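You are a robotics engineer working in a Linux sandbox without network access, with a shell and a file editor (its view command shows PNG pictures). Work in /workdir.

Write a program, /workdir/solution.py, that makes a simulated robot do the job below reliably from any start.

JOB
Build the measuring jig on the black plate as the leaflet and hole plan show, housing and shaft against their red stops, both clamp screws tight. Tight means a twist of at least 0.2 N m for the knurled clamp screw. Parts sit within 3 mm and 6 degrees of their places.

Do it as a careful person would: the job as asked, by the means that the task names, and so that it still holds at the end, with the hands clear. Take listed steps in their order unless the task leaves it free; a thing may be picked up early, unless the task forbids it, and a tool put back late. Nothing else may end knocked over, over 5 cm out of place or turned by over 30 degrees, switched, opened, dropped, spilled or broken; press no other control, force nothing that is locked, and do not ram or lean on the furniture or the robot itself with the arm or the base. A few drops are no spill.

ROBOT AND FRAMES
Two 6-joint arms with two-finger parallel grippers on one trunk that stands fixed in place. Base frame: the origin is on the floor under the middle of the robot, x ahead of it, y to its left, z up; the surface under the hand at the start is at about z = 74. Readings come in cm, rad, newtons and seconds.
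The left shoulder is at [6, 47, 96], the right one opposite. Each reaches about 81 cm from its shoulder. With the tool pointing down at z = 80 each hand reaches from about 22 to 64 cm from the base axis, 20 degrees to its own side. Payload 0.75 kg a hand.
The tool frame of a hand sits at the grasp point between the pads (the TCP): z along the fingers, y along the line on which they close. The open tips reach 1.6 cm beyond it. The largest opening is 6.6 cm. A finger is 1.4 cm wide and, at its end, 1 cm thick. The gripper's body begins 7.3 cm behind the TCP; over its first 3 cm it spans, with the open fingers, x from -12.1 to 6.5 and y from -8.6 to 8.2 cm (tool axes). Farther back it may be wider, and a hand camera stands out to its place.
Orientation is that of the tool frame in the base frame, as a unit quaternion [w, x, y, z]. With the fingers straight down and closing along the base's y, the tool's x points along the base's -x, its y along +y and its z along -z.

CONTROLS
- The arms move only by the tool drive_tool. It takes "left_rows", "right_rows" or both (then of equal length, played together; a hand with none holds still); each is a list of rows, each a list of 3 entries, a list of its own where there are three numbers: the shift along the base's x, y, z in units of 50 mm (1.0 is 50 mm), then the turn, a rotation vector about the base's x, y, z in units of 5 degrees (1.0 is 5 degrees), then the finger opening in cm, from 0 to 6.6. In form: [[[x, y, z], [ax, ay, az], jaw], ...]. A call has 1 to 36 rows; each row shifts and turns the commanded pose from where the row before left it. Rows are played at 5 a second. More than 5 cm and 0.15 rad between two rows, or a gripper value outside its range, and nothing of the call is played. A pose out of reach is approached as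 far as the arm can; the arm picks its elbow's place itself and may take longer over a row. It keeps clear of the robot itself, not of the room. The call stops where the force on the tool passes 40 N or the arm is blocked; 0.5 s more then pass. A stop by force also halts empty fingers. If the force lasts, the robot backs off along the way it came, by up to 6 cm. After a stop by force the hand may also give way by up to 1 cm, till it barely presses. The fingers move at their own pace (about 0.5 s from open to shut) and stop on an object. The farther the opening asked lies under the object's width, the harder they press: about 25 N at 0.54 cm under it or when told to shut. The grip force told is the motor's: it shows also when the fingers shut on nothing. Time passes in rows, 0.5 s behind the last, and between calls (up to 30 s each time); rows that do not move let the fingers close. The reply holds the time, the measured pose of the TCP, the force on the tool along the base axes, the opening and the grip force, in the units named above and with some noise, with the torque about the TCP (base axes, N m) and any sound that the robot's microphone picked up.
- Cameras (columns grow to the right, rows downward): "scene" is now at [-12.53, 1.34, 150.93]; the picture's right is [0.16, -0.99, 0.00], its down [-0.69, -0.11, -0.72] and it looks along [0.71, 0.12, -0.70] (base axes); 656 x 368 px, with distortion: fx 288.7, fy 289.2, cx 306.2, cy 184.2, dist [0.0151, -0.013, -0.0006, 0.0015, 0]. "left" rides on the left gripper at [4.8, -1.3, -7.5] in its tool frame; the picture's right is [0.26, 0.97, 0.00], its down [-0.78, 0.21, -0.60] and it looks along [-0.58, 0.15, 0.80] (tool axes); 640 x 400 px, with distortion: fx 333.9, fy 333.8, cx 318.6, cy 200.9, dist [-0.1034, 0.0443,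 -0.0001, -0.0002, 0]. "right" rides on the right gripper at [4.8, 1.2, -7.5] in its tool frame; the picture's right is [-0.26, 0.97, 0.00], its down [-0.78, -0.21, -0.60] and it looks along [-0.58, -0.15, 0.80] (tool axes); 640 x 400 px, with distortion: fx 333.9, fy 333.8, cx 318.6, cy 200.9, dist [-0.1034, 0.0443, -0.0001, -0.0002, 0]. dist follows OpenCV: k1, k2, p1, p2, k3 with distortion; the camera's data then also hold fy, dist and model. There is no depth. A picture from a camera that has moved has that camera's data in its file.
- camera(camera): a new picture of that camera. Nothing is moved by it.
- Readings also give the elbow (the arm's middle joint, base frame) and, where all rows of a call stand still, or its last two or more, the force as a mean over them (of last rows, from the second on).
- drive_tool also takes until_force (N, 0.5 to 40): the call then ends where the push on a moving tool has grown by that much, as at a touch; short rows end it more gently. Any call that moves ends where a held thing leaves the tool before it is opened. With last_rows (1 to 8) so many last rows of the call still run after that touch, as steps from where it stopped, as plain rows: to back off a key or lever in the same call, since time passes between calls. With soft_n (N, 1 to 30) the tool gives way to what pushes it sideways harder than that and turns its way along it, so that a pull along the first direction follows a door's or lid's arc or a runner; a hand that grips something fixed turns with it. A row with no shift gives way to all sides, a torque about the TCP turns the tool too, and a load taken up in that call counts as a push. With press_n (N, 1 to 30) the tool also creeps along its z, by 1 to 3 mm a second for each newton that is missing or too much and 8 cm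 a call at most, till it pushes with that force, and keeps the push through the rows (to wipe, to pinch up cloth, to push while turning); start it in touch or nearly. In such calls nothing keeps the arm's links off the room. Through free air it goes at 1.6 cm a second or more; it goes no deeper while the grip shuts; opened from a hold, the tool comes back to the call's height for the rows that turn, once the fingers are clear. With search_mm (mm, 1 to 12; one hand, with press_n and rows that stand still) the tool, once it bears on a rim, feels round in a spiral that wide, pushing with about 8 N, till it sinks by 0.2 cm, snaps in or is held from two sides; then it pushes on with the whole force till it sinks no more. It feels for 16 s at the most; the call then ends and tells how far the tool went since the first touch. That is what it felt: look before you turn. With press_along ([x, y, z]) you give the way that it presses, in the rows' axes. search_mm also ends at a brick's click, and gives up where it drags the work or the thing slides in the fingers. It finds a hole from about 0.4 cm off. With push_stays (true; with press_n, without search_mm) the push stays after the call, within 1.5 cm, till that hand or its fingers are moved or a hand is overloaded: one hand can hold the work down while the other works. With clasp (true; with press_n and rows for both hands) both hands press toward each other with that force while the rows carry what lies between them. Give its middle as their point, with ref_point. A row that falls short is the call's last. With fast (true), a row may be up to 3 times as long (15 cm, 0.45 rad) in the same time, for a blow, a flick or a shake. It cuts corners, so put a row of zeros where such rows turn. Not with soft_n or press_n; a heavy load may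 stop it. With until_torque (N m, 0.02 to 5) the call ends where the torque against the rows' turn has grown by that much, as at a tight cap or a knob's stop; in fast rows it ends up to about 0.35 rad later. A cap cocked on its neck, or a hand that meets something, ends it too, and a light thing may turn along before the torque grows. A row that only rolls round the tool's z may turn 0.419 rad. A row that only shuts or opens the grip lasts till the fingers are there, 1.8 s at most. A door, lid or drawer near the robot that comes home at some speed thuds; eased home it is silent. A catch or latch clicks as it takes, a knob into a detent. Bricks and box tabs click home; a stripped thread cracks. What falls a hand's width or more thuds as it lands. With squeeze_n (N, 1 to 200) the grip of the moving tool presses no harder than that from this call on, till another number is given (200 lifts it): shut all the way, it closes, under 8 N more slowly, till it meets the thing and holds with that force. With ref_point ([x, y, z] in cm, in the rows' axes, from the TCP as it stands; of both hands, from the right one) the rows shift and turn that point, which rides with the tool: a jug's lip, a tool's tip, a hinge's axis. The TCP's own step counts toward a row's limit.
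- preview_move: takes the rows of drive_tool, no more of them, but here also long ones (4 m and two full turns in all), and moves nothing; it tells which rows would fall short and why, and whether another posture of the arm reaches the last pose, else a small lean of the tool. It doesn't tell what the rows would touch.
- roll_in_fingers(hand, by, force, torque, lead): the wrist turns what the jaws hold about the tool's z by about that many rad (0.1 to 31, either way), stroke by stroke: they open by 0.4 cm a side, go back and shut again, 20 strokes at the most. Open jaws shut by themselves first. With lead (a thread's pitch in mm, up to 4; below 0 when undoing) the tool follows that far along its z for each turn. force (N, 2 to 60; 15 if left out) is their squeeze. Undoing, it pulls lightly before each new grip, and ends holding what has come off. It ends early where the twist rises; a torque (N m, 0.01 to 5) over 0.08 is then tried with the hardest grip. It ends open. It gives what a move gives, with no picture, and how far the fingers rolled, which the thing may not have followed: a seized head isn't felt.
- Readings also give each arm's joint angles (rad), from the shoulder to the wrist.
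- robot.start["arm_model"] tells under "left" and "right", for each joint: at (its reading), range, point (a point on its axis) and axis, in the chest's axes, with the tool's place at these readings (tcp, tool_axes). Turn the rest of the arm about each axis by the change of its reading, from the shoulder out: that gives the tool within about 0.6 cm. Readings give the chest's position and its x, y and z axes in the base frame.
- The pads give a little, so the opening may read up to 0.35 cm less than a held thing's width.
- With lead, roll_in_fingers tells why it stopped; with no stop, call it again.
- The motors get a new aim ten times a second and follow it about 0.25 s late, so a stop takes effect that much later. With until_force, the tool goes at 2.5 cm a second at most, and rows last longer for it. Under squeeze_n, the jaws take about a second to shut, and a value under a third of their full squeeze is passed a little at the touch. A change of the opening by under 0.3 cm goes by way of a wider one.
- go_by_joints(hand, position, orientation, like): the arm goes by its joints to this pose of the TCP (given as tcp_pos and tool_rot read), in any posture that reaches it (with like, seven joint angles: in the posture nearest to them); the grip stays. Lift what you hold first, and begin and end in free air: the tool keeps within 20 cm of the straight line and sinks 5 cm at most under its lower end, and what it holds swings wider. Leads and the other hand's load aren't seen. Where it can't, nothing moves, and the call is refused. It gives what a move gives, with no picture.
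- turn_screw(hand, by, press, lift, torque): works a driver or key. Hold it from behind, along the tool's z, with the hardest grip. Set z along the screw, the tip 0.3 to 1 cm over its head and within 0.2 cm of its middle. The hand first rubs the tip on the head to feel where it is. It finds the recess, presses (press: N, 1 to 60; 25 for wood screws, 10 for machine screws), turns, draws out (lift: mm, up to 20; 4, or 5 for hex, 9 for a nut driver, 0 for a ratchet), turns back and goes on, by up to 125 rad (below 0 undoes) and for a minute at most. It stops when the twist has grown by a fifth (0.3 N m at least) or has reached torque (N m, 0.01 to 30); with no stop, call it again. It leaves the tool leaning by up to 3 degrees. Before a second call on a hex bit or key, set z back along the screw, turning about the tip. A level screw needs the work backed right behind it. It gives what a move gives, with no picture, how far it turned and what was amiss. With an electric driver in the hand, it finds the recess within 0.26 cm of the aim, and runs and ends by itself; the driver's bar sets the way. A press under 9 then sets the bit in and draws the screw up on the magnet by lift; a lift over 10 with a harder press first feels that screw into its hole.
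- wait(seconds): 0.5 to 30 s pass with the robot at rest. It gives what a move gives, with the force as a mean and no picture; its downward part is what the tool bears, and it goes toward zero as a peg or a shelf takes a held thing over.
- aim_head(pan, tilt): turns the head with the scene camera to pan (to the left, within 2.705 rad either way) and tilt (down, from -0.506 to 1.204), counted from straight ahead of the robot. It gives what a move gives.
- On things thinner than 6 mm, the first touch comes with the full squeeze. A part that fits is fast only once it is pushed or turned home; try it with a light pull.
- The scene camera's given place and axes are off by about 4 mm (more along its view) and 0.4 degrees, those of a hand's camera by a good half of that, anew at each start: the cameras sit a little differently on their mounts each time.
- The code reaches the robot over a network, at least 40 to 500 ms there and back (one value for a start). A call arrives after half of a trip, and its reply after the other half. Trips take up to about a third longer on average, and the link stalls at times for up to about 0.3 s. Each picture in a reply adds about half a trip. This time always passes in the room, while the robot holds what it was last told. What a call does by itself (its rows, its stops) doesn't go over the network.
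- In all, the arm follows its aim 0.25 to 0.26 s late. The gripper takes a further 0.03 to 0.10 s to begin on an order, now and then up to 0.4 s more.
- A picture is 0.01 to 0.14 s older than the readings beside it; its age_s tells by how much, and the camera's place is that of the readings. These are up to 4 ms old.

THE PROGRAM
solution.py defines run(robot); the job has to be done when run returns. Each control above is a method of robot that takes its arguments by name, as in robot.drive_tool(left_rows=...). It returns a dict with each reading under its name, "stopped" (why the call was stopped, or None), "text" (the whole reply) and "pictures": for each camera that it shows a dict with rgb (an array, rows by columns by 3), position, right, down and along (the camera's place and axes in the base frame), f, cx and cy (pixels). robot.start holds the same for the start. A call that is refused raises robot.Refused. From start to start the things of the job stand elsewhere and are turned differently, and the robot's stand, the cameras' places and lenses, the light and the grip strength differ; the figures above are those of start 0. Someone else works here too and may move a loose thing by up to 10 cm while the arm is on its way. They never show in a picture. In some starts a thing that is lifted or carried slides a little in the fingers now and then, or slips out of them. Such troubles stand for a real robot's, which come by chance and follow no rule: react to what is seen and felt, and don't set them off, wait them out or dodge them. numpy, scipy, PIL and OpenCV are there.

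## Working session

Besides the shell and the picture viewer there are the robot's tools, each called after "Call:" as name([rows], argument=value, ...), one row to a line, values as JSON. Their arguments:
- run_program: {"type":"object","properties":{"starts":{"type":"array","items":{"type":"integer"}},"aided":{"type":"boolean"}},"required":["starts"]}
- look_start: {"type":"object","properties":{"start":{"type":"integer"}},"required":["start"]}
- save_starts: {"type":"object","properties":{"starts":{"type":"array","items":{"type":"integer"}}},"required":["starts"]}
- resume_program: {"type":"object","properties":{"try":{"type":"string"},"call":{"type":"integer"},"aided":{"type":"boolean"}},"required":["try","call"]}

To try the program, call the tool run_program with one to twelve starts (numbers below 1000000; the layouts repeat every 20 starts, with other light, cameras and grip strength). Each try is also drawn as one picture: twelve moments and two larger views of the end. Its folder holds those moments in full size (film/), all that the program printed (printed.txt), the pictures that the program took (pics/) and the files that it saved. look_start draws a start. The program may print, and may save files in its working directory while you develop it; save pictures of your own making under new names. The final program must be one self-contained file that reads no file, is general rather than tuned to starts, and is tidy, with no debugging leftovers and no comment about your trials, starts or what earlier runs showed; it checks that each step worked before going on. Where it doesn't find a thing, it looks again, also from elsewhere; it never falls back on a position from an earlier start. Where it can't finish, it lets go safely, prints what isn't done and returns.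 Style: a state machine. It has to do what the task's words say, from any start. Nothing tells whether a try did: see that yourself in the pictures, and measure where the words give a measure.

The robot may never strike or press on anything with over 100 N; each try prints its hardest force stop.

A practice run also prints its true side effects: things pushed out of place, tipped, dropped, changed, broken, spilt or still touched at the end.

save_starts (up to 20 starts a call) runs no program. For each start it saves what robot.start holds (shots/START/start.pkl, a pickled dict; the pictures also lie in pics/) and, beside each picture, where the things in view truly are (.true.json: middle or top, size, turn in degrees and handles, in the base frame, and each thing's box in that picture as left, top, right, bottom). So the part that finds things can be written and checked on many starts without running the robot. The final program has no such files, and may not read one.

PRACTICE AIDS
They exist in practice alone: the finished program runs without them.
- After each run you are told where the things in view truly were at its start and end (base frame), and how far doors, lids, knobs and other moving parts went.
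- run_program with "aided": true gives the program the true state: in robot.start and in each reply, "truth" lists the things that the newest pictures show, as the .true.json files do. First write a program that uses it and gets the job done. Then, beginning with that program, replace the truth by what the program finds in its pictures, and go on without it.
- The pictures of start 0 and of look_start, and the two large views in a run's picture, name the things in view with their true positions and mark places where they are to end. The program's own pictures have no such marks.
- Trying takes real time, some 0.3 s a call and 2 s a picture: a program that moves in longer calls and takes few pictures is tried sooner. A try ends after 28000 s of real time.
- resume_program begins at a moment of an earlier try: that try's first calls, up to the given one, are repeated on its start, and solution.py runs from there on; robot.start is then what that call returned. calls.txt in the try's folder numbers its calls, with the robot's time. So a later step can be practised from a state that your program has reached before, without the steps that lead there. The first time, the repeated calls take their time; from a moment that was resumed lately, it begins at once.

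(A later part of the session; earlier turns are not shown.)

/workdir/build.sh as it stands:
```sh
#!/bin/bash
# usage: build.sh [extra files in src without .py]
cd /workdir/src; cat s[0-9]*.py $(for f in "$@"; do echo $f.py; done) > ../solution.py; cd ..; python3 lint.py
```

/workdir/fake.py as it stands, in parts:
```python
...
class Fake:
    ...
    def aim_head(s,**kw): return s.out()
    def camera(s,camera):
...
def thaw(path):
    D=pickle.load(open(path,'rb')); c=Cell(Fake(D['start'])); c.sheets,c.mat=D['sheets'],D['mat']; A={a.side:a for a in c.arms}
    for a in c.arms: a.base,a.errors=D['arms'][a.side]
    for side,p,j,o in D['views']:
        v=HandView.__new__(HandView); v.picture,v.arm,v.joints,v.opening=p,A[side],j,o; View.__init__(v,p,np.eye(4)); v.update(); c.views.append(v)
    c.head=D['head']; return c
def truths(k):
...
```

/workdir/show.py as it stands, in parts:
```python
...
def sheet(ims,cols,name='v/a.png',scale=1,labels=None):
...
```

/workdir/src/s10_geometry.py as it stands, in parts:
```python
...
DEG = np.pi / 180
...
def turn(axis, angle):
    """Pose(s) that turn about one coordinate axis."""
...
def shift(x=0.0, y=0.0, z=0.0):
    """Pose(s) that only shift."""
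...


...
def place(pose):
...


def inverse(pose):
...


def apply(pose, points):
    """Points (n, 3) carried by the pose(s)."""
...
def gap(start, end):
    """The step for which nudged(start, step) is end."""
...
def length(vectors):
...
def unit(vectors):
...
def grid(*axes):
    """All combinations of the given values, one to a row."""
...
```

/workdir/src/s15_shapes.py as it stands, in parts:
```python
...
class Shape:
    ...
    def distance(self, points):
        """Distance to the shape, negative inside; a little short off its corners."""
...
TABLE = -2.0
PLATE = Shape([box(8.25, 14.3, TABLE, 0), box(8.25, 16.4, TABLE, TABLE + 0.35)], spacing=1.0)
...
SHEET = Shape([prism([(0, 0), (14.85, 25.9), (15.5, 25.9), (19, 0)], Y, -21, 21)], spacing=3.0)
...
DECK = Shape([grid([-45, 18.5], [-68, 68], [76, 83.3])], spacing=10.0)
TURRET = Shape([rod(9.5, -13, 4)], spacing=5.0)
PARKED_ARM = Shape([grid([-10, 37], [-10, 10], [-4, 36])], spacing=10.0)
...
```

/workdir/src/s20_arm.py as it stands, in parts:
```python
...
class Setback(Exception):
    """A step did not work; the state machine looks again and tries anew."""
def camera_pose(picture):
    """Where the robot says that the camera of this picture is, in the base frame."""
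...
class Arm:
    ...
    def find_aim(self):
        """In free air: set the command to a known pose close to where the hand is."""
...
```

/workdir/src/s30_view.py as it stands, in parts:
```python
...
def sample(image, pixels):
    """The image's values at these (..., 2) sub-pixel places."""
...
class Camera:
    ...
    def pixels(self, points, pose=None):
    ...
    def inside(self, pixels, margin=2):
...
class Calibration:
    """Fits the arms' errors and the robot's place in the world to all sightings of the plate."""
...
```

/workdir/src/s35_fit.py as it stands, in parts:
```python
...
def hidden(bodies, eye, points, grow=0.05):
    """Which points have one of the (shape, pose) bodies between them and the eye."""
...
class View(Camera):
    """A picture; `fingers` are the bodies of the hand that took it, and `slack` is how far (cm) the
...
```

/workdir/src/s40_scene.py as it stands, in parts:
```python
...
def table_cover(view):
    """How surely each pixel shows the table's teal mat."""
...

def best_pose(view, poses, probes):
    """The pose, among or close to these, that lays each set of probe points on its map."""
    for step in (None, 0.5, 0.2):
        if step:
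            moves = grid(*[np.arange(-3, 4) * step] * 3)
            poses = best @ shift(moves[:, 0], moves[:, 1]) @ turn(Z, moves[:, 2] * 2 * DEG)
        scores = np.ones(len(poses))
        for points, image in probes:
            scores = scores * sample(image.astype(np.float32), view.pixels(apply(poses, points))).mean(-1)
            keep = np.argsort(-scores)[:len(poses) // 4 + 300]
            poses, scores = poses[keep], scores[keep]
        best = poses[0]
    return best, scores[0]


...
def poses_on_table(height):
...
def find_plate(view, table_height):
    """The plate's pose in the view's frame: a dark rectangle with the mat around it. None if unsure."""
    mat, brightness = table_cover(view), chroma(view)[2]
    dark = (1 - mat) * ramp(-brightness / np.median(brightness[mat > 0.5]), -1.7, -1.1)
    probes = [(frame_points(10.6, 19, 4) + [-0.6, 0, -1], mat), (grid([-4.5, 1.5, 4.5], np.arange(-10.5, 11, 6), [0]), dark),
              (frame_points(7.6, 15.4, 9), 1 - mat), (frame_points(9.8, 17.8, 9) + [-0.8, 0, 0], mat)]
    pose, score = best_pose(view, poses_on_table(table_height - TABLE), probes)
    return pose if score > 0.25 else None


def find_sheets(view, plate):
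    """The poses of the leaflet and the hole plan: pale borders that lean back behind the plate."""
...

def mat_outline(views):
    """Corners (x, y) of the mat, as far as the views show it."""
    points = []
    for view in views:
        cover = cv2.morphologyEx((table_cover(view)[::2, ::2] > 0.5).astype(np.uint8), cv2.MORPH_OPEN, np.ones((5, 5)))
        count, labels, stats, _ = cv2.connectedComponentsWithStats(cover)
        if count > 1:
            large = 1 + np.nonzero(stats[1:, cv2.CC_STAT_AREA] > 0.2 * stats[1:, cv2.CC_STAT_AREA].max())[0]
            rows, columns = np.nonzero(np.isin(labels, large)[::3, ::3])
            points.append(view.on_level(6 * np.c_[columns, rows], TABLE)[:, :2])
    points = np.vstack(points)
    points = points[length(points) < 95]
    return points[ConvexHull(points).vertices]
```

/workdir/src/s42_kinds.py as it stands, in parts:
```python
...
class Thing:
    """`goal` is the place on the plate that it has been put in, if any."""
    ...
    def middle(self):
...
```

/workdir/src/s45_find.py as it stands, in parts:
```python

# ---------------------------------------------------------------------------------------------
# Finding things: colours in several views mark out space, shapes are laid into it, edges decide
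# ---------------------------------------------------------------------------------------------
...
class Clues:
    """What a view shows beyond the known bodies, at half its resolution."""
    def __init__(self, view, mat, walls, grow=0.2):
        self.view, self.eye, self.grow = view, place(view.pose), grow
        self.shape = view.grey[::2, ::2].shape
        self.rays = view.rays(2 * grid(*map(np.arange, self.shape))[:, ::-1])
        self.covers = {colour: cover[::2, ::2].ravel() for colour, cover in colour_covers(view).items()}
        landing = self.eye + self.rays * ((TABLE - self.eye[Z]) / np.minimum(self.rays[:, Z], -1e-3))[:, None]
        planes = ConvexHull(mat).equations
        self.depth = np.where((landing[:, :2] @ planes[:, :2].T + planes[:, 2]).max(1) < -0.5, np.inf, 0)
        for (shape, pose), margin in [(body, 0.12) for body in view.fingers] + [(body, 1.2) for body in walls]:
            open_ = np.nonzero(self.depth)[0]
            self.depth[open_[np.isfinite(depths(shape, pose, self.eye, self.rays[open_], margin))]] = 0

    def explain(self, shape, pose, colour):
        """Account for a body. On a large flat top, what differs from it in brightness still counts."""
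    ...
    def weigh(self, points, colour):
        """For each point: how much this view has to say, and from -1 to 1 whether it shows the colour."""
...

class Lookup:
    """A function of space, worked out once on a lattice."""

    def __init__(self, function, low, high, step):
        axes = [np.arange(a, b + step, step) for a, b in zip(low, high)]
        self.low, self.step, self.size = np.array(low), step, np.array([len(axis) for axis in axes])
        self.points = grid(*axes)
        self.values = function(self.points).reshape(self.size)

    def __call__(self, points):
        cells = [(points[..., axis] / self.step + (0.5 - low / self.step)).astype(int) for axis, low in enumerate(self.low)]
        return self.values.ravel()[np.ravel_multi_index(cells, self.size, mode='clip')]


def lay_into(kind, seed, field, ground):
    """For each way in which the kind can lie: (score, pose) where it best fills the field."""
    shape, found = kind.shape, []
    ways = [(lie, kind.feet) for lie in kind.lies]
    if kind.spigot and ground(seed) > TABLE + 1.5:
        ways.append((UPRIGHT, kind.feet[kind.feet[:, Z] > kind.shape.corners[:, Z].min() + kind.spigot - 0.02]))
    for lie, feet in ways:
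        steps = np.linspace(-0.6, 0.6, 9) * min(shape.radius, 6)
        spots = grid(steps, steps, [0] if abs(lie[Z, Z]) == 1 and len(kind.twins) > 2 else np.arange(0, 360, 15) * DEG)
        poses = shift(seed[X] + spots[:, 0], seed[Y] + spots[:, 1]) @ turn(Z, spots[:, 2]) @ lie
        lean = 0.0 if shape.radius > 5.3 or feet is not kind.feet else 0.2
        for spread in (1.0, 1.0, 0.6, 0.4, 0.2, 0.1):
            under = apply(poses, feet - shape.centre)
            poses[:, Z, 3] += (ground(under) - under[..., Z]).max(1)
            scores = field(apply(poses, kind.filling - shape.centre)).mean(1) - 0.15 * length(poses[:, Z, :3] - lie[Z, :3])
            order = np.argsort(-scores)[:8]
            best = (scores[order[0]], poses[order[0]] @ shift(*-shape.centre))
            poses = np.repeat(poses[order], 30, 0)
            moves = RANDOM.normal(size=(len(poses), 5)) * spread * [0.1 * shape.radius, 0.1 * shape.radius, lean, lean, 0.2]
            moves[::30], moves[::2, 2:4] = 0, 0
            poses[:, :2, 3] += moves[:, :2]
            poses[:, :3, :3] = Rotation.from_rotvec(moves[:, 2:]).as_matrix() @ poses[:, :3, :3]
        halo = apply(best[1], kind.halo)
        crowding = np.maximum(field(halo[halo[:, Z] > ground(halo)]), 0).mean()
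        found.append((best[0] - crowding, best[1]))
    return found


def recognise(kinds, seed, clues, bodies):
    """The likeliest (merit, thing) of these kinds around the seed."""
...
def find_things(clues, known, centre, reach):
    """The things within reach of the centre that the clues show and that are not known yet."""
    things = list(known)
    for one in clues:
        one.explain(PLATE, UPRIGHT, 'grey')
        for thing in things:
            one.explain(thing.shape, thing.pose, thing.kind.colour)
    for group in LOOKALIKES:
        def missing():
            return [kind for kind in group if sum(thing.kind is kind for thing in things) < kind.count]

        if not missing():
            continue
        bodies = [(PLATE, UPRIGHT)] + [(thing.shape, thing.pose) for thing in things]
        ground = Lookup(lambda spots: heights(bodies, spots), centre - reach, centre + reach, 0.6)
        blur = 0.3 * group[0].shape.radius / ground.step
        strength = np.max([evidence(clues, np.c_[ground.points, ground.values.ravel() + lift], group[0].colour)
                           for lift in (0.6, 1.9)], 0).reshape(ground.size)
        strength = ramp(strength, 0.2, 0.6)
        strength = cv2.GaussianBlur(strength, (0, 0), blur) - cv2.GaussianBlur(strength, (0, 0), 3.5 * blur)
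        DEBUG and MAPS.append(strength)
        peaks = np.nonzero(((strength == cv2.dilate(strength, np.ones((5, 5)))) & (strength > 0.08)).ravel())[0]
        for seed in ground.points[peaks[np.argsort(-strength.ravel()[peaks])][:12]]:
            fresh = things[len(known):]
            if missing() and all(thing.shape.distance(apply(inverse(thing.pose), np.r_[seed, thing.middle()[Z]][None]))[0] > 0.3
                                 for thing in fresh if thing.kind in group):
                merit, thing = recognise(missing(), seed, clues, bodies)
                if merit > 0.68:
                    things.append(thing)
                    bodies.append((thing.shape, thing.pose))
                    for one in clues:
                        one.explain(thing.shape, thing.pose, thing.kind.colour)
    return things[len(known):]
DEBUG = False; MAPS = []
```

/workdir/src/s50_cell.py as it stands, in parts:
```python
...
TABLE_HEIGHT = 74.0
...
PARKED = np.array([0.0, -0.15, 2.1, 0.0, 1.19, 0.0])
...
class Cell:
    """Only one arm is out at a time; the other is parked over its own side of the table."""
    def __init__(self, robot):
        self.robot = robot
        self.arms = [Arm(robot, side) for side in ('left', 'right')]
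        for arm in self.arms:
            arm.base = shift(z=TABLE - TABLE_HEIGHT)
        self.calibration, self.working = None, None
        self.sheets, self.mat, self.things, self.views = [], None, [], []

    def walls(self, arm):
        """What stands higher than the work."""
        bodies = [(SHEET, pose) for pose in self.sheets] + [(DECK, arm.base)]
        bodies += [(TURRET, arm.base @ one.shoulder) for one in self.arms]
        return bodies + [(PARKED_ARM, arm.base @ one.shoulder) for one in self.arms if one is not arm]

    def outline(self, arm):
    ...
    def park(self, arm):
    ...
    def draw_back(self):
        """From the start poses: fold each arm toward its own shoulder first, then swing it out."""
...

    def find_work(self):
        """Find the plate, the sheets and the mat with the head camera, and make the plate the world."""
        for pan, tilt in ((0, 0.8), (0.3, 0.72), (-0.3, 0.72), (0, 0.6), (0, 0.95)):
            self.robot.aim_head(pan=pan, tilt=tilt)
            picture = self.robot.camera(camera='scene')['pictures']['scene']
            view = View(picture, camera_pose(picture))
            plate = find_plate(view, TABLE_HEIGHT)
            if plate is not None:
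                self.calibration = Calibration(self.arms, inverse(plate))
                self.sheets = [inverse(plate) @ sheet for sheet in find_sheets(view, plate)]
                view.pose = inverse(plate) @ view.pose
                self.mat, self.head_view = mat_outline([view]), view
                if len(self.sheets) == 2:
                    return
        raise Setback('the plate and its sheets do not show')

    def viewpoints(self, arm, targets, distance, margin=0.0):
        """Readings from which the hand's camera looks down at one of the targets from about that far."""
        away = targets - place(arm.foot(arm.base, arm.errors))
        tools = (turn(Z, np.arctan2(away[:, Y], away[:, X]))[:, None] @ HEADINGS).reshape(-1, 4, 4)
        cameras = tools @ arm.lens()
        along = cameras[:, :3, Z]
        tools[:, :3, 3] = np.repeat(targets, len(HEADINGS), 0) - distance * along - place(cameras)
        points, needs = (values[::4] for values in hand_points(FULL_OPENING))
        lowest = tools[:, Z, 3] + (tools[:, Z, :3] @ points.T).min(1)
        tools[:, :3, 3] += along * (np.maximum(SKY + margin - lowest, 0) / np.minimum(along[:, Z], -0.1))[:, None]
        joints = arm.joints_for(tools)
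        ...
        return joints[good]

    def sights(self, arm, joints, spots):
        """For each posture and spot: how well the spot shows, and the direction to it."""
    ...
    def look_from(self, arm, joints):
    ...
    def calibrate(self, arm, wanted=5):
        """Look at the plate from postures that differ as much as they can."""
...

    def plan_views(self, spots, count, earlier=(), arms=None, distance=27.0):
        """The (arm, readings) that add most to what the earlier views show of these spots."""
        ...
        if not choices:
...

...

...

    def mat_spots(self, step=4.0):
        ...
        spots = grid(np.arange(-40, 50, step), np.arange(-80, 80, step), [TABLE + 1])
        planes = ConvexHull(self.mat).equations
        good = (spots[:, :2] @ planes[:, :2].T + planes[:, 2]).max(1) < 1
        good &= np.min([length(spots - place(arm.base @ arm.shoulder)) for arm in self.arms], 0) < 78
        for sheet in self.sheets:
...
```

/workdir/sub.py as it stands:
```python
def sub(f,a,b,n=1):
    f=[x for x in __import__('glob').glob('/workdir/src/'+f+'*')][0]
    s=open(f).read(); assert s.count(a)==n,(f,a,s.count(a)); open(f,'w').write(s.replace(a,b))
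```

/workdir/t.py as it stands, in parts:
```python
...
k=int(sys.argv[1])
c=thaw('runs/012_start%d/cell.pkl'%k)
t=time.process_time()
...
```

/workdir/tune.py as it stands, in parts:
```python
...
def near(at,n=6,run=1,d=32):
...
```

View /workdir/v/a.png

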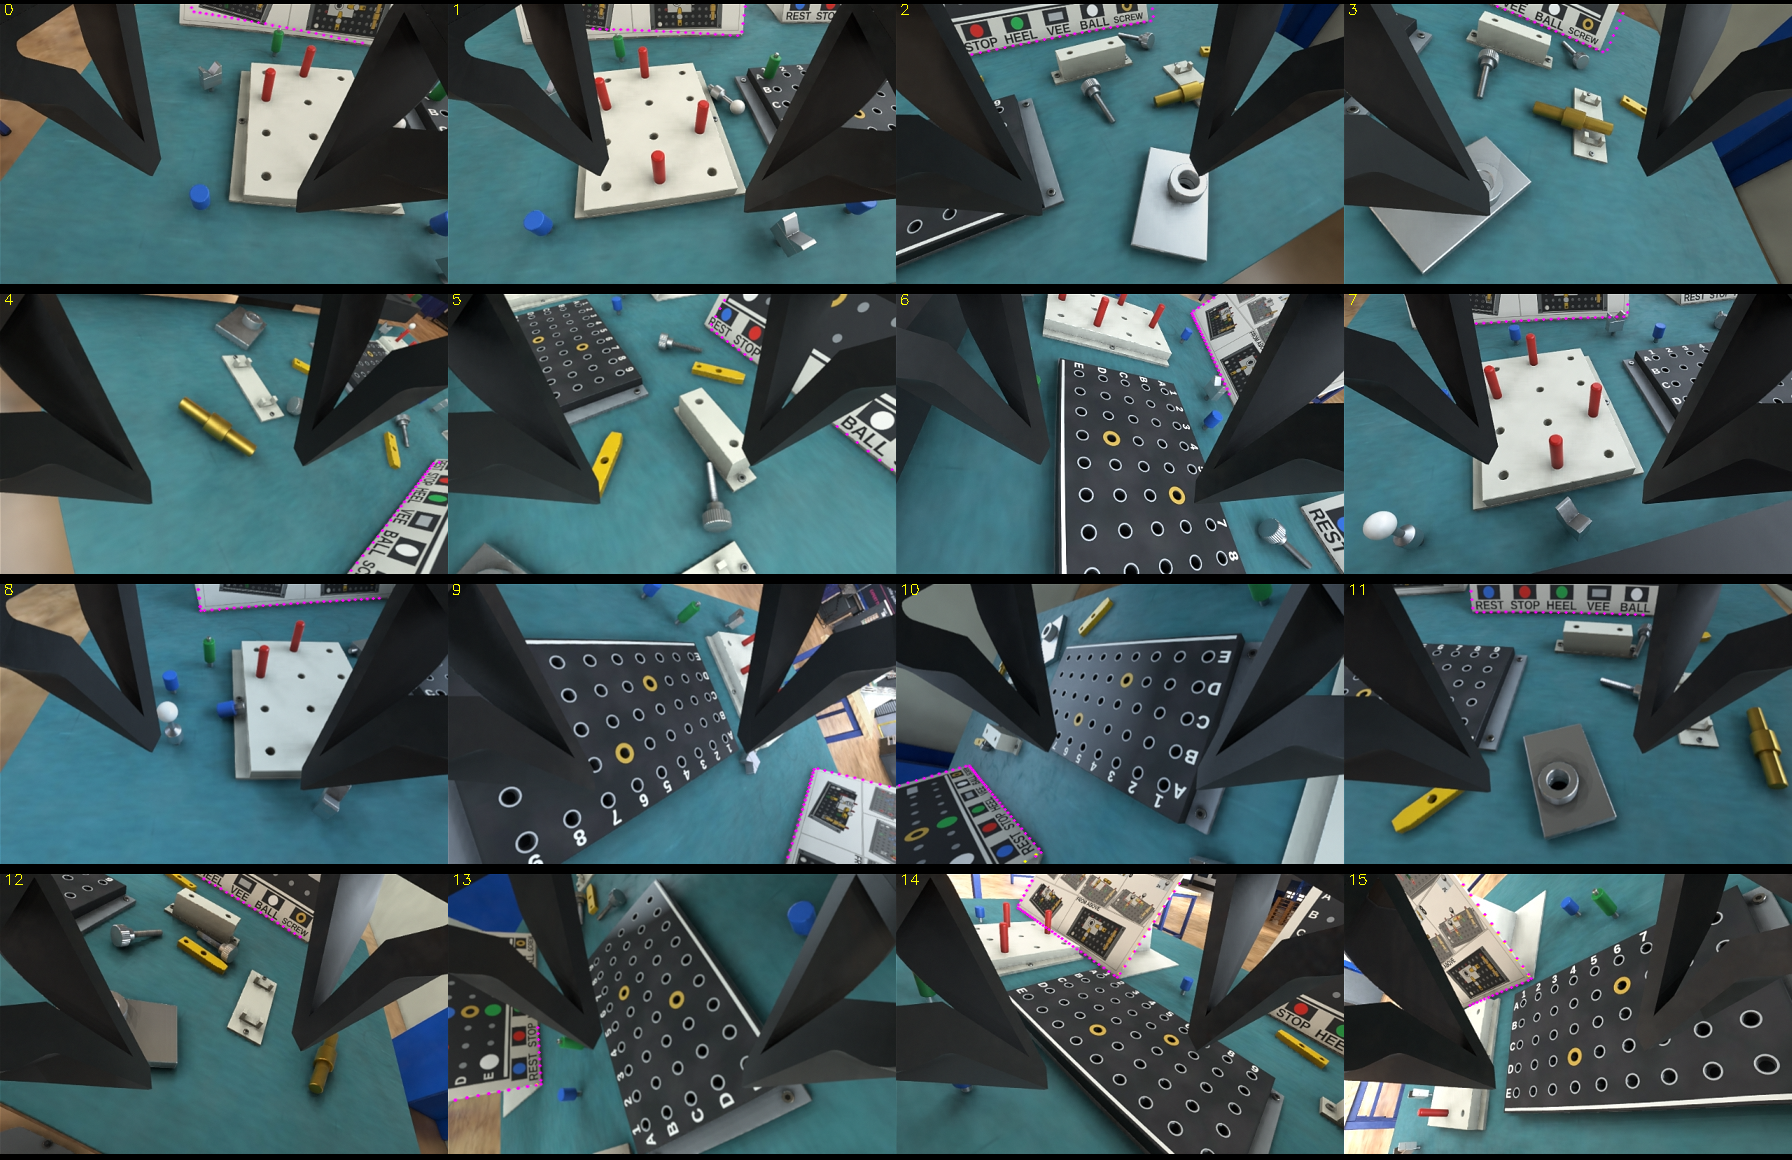

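```bash
cd /workdir && python3 - <<'E'
from sub import sub
s=open('src/s45_find.py').read()
a=s.index('class Lookup:'); b=s.index('def lay_into')
lookup=s[a:b]; open('src/s45_find.py','w').write(s[:a]+s[b:])
open('src/s10_geometry.py','w').write(open('src/s10_geometry.py').read()) if 0 else None
sub('s10','''# ---------------------------------------------------------------------------------------------
# Kinematics''',lookup+'''# ---------------------------------------------------------------------------------------------
# Kinematics''')
sub('s40','''def best_pose(view, poses, probes):
    """The pose, among or close to these, that lays each set of probe points on its map."""
''','''def seen_as(view, image):
    """The function that tells what the image, a map of the view, holds at points in space."""
    return lambda points: sample(image.astype(np.float32), view.pixels(points))


def best_pose(poses, probes):
    """The pose, among or close to these, at which each set of probe points gets most from its function."""
''')
sub('s40','''        for points, image in probes:
            scores = scores * sample(image.astype(np.float32), view.pixels(apply(poses, points))).mean(-1)
''','''        for points, function in probes:
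            scores = scores * function(apply(poses, points)).mean(-1)
''')
sub('s40','best_pose(view, poses_on_table(table_height - TABLE), probes)','best_pose(poses_on_table(table_height - TABLE), [(points, seen_as(view, image)) for points, image in probes])')
sub('s40','best_pose(view, poses, probes)\n','best_pose(poses, [(points, seen_as(view, image)) for points, image in probes])\n')
s=open('src/s40_scene.py').read()
s=s[:s.index('def mat_outline')]+'''def bare_mat(views):
    """A map of where any of the views shows the mat itself."""
    def cover(spots):
        spots = np.c_[spots, np.full(len(spots), TABLE)]
        return np.max([seen_as(view, table_cover(view))(spots) * view.inside(view.pixels(spots))
                       * (unit(spots - place(view.pose))[:, Z] < -0.35) for view in views], 0)

    bare = Lookup(cover, [-45, -90], [65, 90], 0.4)
    bare.values = cv2.morphologyEx(bare.values, cv2.MORPH_OPEN, np.ones((3, 3)))
    return bare


def mat_outline(bare):
    """Corners (x, y) of the mat, as far as the map shows it."""
    cover = cv2.morphologyEx(np.uint8(bare.values > 0.5), cv2.MORPH_OPEN, np.ones((5, 5)))
    _, labels, stats, _ = cv2.connectedComponentsWithStats(cover)
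    large = 1 + np.nonzero(stats[1:, cv2.CC_STAT_AREA] > 0.1 * stats[1:, cv2.CC_STAT_AREA].max())[0]
    points = bare.points[np.isin(labels, large).ravel()]
    return points[ConvexHull(points).vertices]


def within(outline, points, margin):
    planes = ConvexHull(outline).equations
    return (planes[:, :2] @ points[:, :2].T + planes[:, 2:]).max(0) < -margin


def settle_sheet(pose, bare):
    """Move a sheet to where the bare mat ends before it and beside it."""
    def rim(offset):
        return np.vstack([grid([-offset], np.linspace(-20, 20, 21), [0]), grid([1, 2, 3, 4], [-21 - offset, 21 + offset], [0])])

    moves = grid(np.arange(-3, 3.1, 0.75), np.arange(-3, 3.1, 0.75), np.arange(-10, 11, 2.5) * DEG)
    probes = [(np.vstack([rim(0.4), rim(1.0)]), lambda points: 0.5 + bare(points)),
              (np.vstack([rim(-0.4), rim(-1.0)]), lambda points: 1.1 - bare(points))]
    return best_pose(pose @ shift(moves[:, 0], moves[:, 1]) @ turn(Z, moves[:, 2]), probes)[0]
'''
open('src/s40_scene.py','w').write(s)
sub('s45','''        planes = ConvexHull(mat).equations
        self.depth = np.where((landing[:, :2] @ planes[:, :2].T + planes[:, 2]).max(1) < -0.5, np.inf, 0)
''','''        self.depth = np.where(within(mat, landing, 0.3), np.inf, 0)
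''')
sub('s45','(body, 1.2) for body in walls','(body, 1.0) for body in walls')
sub('s50','mat_outline([view]), view','mat_outline(bare_mat([view])), view')
sub('s50','''        planes = ConvexHull(self.mat).equations
        good = (spots[:, :2] @ planes[:, :2].T + planes[:, 2]).max(1) < 1
''','''        good = within(self.mat, spots, -1)
''')
E
cat > t2.py <<'E'
from fake import *
ims=[]
for k in (6,16,2,17):
    c=thaw('runs/012_start%d/cell.pkl'%k); t=time.process_time()
    b=bare_mat(c.views); im=np.repeat((b.values*255).astype(np.uint8)[...,None],3,2).copy(); im=cv2.resize(im,None,fx=2,fy=2)
    px=lambda p:((p[:,1::-1]-b.low[::-1])/b.step*2).astype(np.int32)
    for P in c.sheets:
        P2=settle_sheet(P,b); print(k,gap(P,P2))
        for Q,col in((P,(255,0,0)),(P2,(0,255,0))): cv2.polylines(im,[px(apply(Q,np.array([[19,-21,0],[0,-21,0],[0,21,0],[19,21,0.]])))],False,col)
    cv2.polylines(im,[px(mat_outline(b))],True,(255,0,255)); ims.append(im[::-1,::-1]); print(time.process_time()-t)
sheet(ims,2,'v/a.png',1)
E
python3 t2.py
```

```text
6 [-3.54  1.44  0.    0.    0.    0.06]
6 [0.23 1.68 0.   0.   0.   0.1 ]
1.840947242
16 [-0.28 -0.46  0.    0.    0.    0.02]
16 [-0.4   0.33  0.    0.    0.   -0.04]
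1.9077495530000004
2 [-0.13  0.53  0.    0.    0.   -0.04]
2 [-0.17 -1.06  0.    0.    0.    0.04]
1.908689013
17 [-0.28  0.32  0.    0.    0.    0.01]
17 [-0.99  0.65  0.    0.    0.    0.02]
1.9266733500000015
```

View /workdir/v/a.png

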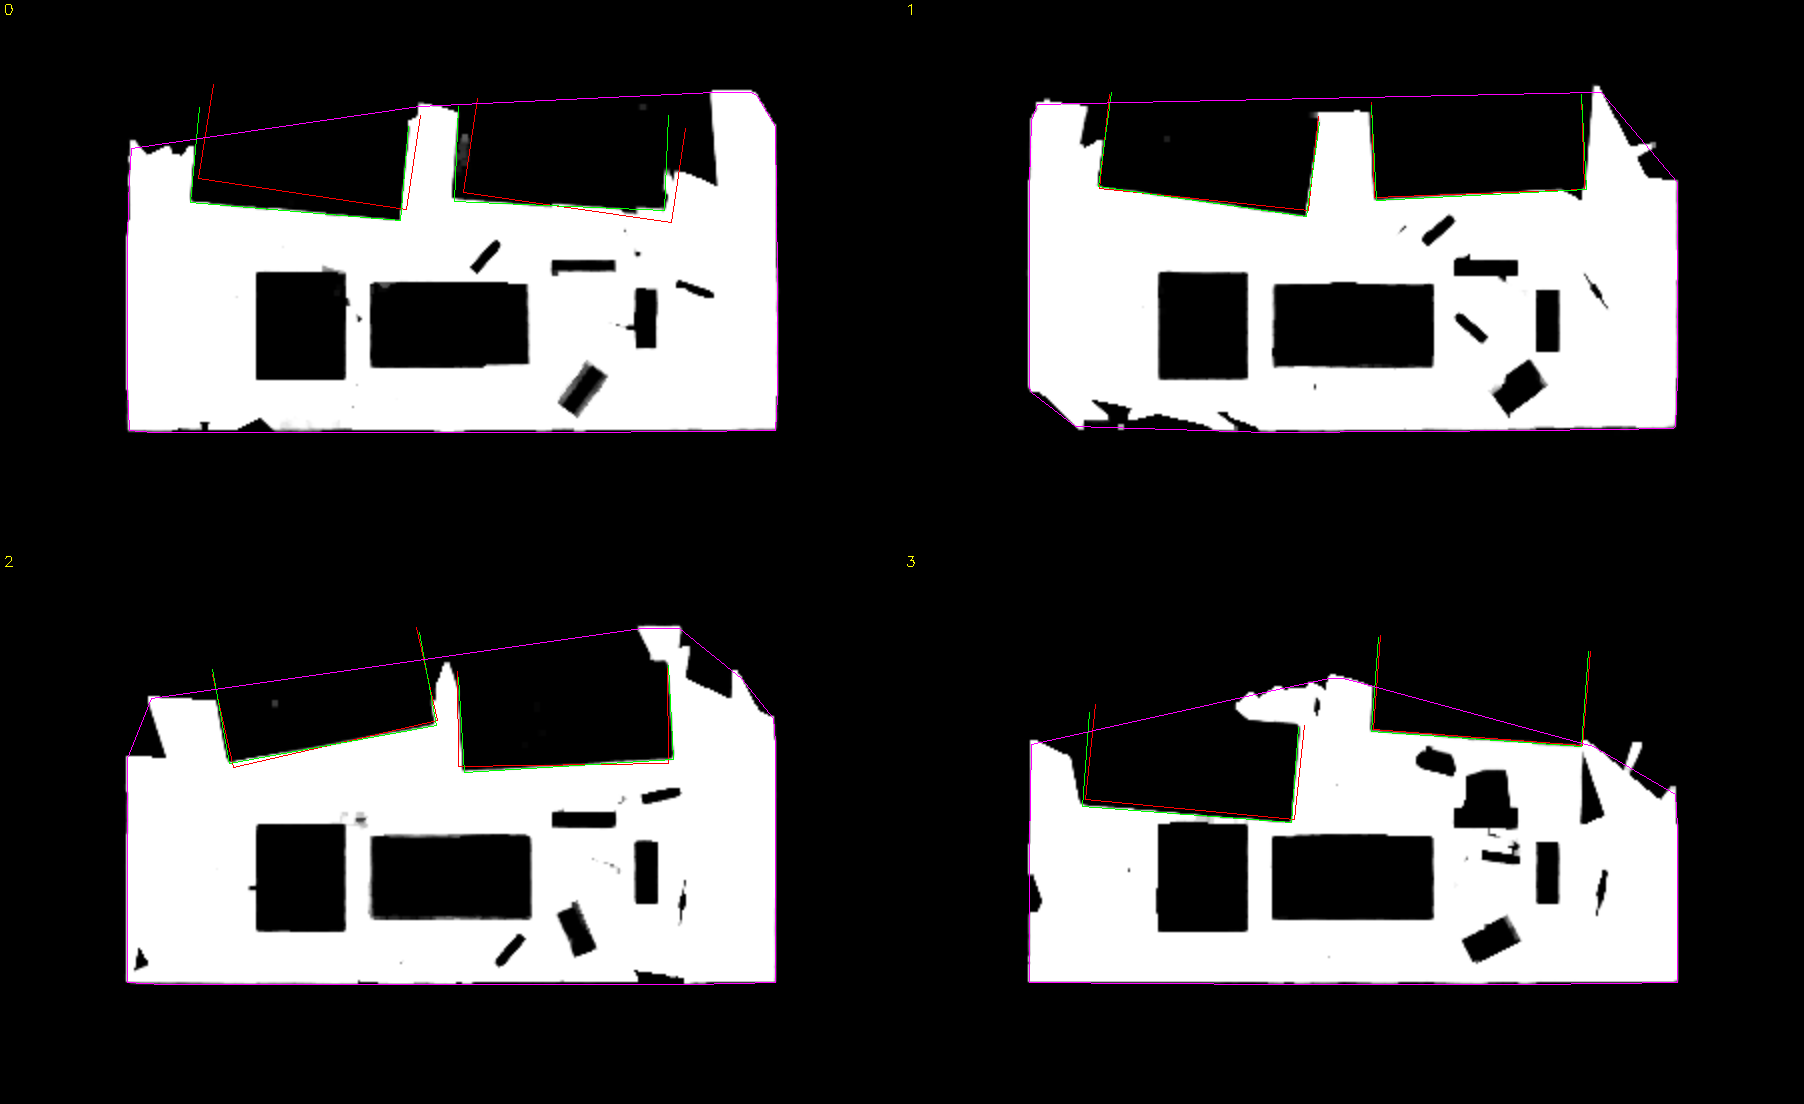

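```bash
cd /workdir && python3 - <<'E'
from sub import sub
s=open('src/s50_cell.py').read()
a=s.index('    def plan_views(')
s=s[:a]+'''    def plan_views(self, spots, count, interest=1.0, seen=1.0, arms=None, distance=27.0):
        """The (arm, readings) that add most to what the views so far, where `seen`, show of these spots."""
        targets = spots[np.unique((spots / 10).round(), axis=0, return_index=True)[1]] if len(spots) > 20 else spots.mean(0)[None]
        targets = targets + RANDOM.normal(size=targets.shape) * [1, 1, 0]
        choices = [(arm, self.viewpoints(arm, targets, distance)) for arm in arms or self.arms]
        choices = [(arm, joints[::len(joints) // 500 + 1]) for arm, joints in choices if len(joints)]
        if not choices:
            raise Setback('there is no place to look from')
        weights, ways = map(np.concatenate, zip(*[self.sights(arm, joints, spots) for arm, joints in choices]))
        choices = [(arm, one) for arm, joints in choices for one in joints]
        ease = np.array([(1.0 if self.working in (None, arm) else 0.8) / (1 + 0.03 * np.abs(one[3:] - PARKED[3:]).sum())
                         for arm, one in choices])
        known = np.tile(0.08 * np.eye(3), (len(spots), 1, 1))

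        def learn(weight, way):
            known[:] += weight[:, None, None] * (np.eye(3) - way[:, :, None] * way[:, None, :])

        for view in self.views:
            weight, way = self.sights(view.arm, view.joints[None], spots)
            learn(weight[0] * seen, way[0])
        chosen = []
        for _ in range(count):
            doubt = np.linalg.inv(known)
            gains = np.log1p(weights * (np.trace(doubt, 0, 1, 2) - np.einsum('csi,sij,csj->cs', ways, doubt, ways, optimize=True)))
            best = ((gains * interest).sum(1) * ease).argmax()
            learn(weights[best], ways[best])
            chosen.append(choices[best])
        return sorted(chosen, key=lambda choice: (choice[0] is not self.working, choice[0].side, abs(choice[1][0])))

    def open_mat(self, step):
        """Points over the mat, a little beyond its seen edges, that lie before the sheets and in reach."""
        spots = grid(np.arange(-40, 50, step), np.arange(-80, 80, step), [TABLE + 1])
        good = within(self.mat, spots, -1)
        good &= np.min([length(spots - place(arm.base @ arm.shoulder)) for arm in self.arms], 0) < 78
        for sheet in self.sheets:
            local = apply(inverse(sheet), spots)
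            good &= (local[:, X] < -1) | ((np.abs(local[:, Y]) > 22) & (local[:, X] < 4))
        return spots[good]

    def glance(self, spots):
        """How much each spot calls for a closer look, judged by the head camera."""
        if self.working:
            self.park(self.working)
        view = self.head_view(self.arms[0].base)
        clues = Clues(view, self.mat, self.walls(None), 1.0)
        for shape, pose in self.bodies():
            clues.explain(shape, pose, 'grey')
        around = (spots[:, None] + grid(*[np.linspace(-2, 2, 9)] * 2, [0])).reshape(-1, 3)
        weight, bare = clues.weigh(around, 'mat')[0], seen_as(view, table_cover(view))(around)
        clear = weight * (hidden(self.bodies(), place(view.pose), around, 1.0) == 0) > 0
        strange = ((bare < 0.5) * clear).reshape(len(spots), -1).sum(1)
        return 0.02 + 0.25 * (1 - clear.reshape(len(spots), -1).mean(1)) + np.interp(strange, [0, 4, 50, 81], [0, 1, 1, 0.3])

    def lacking(self, kinds):
        return [kind for kind in kinds if sum(thing.kind is kind for thing in self.things) < kind.count]

    def search(self, kinds, near=None, rounds=6):
        """Look until all things of these kinds are known: first around a place, if one is given, then
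        everywhere, and again from other sides where something shows that isn't recognised."""
        doubts = []
        for attempt in range(rounds):
            spots, centre, reach = self.open_mat(3.5), np.zeros(2), np.array([45.0, 75.0])
            if near is not None and attempt < 2:
                spots, centre, reach = spots[length(spots[:, :2] - near[:2]) < 13], near[:2], 18.0
                interest, count = 1 / (1 + (length(spots[:, :2] - centre) / 7) ** 2), 2
            else:
                interest, count = self.glance(spots), 3 if self.things else 10
            doubtful = np.any([length(spots[:, :2] - doubt) < 3 for doubt in doubts[:3]] + [np.zeros(len(spots), bool)], 0)
            plan = self.plan_views(spots, count, interest + 2 * doubtful, 1 - 0.8 * doubtful, distance=24 if doubts else 27)
            self.views += [self.look_from(arm, joints) for arm, joints in plan]
            if not self.things:
                bare = bare_mat(self.views)
                self.sheets = [settle_sheet(sheet, bare) for sheet in self.sheets]
            self.seen_mat = mat_outline(bare_mat(self.views), self.seen_mat)
            clues = [Clues(view, self.seen_mat, self.walls(view.arm)) for view in self.views]
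            found, doubts = find_things(clues, self.things, centre, reach)
            self.things += found
            LOG('search', attempt, len(self.views), [kind.name for kind in self.lacking(kinds)], np.array(doubts[:4]).round().tolist())
            if not self.lacking(kinds):
                return
        raise Setback('not found: ' + ', '.join(kind.name for kind in self.lacking(kinds)))
'''
open('src/s50_cell.py','w').write(s)
sub('s50','''        self.sheets, self.mat, self.things, self.views = [], None, [], []
''','''        self.sheets, self.things, self.views = [], [], []
        self.mat, self.seen_mat = None, PLATE.corners[:, :2]

    def bodies(self, but=None):
        return [(PLATE, UPRIGHT)] + [(thing.shape, thing.pose) for thing in self.things if thing is not but]
''')
sub('s50','''        bodies = [(SHEET, pose) for pose in self.sheets] + [(DECK, arm.base)]
        bodies += [(TURRET, arm.base @ one.shoulder) for one in self.arms]
        return bodies + [(PARKED_ARM, arm.base @ one.shoulder) for one in self.arms if one is not arm]
''','''        base = self.arms[0].base
        bodies = [(SHEET, pose) for pose in self.sheets] + [(DECK, base)] + [(TURRET, base @ one.shoulder) for one in self.arms]
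        return bodies + [(PARKED_ARM, base @ one.shoulder) for one in self.arms if one is not arm]
''')
s=open('src/s50_cell.py').read()
a=s.index('    def find_work('); b=s.index('    def viewpoints(')
s=s[:a]+'''    def head_view(self, base):
        picture = self.robot.camera(camera='scene')['pictures']['scene']
        return View(picture, base @ camera_pose(picture))

    def find_work(self):
        """Find the plate, the sheets and the mat with the head camera, make the plate the world, and
        calibrate both arms on it."""
        for pan, tilt in ((0, 0.8), (0.3, 0.72), (-0.3, 0.72), (0, 0.6), (0, 0.95)):
            self.robot.aim_head(pan=pan, tilt=tilt)
            view = self.head_view(np.eye(4))
            plate = find_plate(view, TABLE_HEIGHT)
            sheets = [] if plate is None else find_sheets(view, plate)
            if len(sheets) == 2:
                break
        else:
            raise Setback('the plate and its sheets do not show')
        self.calibration, self.views = Calibration(self.arms, inverse(plate)), []
        for arm in self.arms:
            self.sheets = [arm.base @ sheet for sheet in sheets]
            self.calibrate(arm)
        view.pose = arm.base @ view.pose
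        self.sheets, self.mat = [arm.base @ sheet for sheet in sheets], mat_outline(bare_mat([view]), self.seen_mat)

'''+s[b:]
open('src/s50_cell.py','w').write(s)
sub('s40','''def mat_outline(bare):
    """Corners (x, y) of the mat, as far as the map shows it."""''','''def mat_outline(bare, known):
    """Corners (x, y) of the mat, as far as it is known or the map shows it."""''')
sub('s40','''    large = 1 + np.nonzero(stats[1:, cv2.CC_STAT_AREA] > 0.1 * stats[1:, cv2.CC_STAT_AREA].max())[0]
    points = bare.points[np.isin(labels, large).ravel()]
''','''    areas = stats[1:, cv2.CC_STAT_AREA]
    points = np.vstack([known, bare.points[np.isin(labels, 1 + np.nonzero(areas > 0.1 * areas.max(initial=0))[0]).ravel()]])
''')
sub('s45','''    """The things within reach of the centre that the clues show and that are not known yet."""
    things = list(known)
''','''    """The things within reach of the centre that the clues show and that are not known yet, and
    the places where something shows that is not recognised."""
    things, doubts = list(known), []
''')
sub('s45','''                        one.explain(thing.shape, thing.pose, thing.kind.colour)
    return things[len(known):]
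''','''                        one.explain(thing.shape, thing.pose, thing.kind.colour)
                else:
                    doubts.append((merit, seed, group))
    doubts = [seed for _, seed, group in sorted(doubts, key=lambda doubt: -doubt[0])
              if missing(group) and not taken(seed, things)]
    return things[len(known):], doubts
''')
sub('s45','''        def missing():
            return [kind for kind in group if sum(thing.kind is kind for thing in things) < kind.count]

        if not missing():
''','''        if not missing(group):
''')
sub('s45','''    things, doubts = list(known), []
''','''    things, doubts = list(known), []

    def missing(kinds):
        return [kind for kind in kinds if sum(thing.kind is kind for thing in things) < kind.count]

    def taken(seed, among):
        return any(thing.shape.distance(apply(inverse(thing.pose), np.r_[seed, thing.middle()[Z]][None]))[0] < 0.5
                   for thing in among if thing.kind is not PIN_RACKS)

''')
sub('s45','''            fresh = things[len(known):]
            if missing() and all(thing.shape.distance(apply(inverse(thing.pose), np.r_[seed, thing.middle()[Z]][None]))[0] > 0.3
                                 for thing in fresh if thing.kind in group):
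                merit, thing = recognise(missing(), seed, clues, bodies)
''','''            if missing(group) and not taken(seed, [thing for thing in things if thing.kind in group]):
                merit, thing = recognise(missing(group), seed, clues, bodies)
''')
sub('s45','[:12]]','[:sum(kind.count for kind in missing(group)) + 4]]')
sub('s45','DEBUG = False; MAPS = []','''DEBUG = False; MAPS = []
def LOG(*a): print(*a)''')
E
cat > src/x10.py <<'E'
import time,pickle,os
np.set_printoptions(precision=2,suppress=True,linewidth=200)
def LOG(*a): print(*a,file=open('log.txt','a'))
def freeze(cell,name='cell.pkl'):
    keep=cell.robot
    D=dict(start=keep.start,sheets=cell.sheets,mat=cell.mat,seen_mat=cell.seen_mat,things=[(t.kind.name,t.pose) for t in cell.things],
           arms={a.side:(a.base,a.errors) for a in cell.arms},views=[(v.arm.side,v.picture,v.joints,v.opening) for v in cell.views])
    pickle.dump(D,open(name,'wb'))
def run(robot):
    t=time.process_time(); cell=Cell(robot); cell.draw_back(); cell.find_work(); LOG('cpu',time.process_time()-t,os.environ.get('OPENBLAS_NUM_THREADS'),os.environ.get('OMP_NUM_THREADS'))
    try: cell.search([k for g in LOOKALIKES for k in g],rounds=3)
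    except Setback as e: print(e)
    print(len(cell.things),len(cell.views),'cpu %.0f'%(time.process_time()-t)); freeze(cell)
E
python3 - <<'E'
s=open('/workdir/fake.py').read()
s=s.replace("    c.head=D['head']; return c","    c.seen_mat=D.get('seen_mat',c.seen_mat); K={k.name:k for g in LOOKALIKES for k in g}; c.things=[Thing(K[n],p) for n,p in D.get('things',[])]; return c")
open('/workdir/fake.py','w').write(s)
E
./build.sh x10; cat > t.py <<'E'
from fake import *
import dv
dv.DEBUG=len(sys.argv)>2
k=int(sys.argv[1])
c=thaw('runs/012_start%d/cell.pkl'%k)
for a in c.arms: a.find_aim(); c.park(a)
t=time.process_time()
c.look_from=lambda a,j: c.views[0]
try: c.search([k for g in LOOKALIKES for k in g],rounds=2)
except Setback as e: print(e)
print(len(c.things),time.process_time()-t)
try: c.search([k for g in LOOKALIKES for k in g],rounds=1,near=np.array([5,40.,0]))
except Setback as e: print(e)
E
OPENBLAS_NUM_THREADS=1 python3 t.py 6
```

```text
search 0 33 [] []
21 18.94266137
search 0 35 [] []
```

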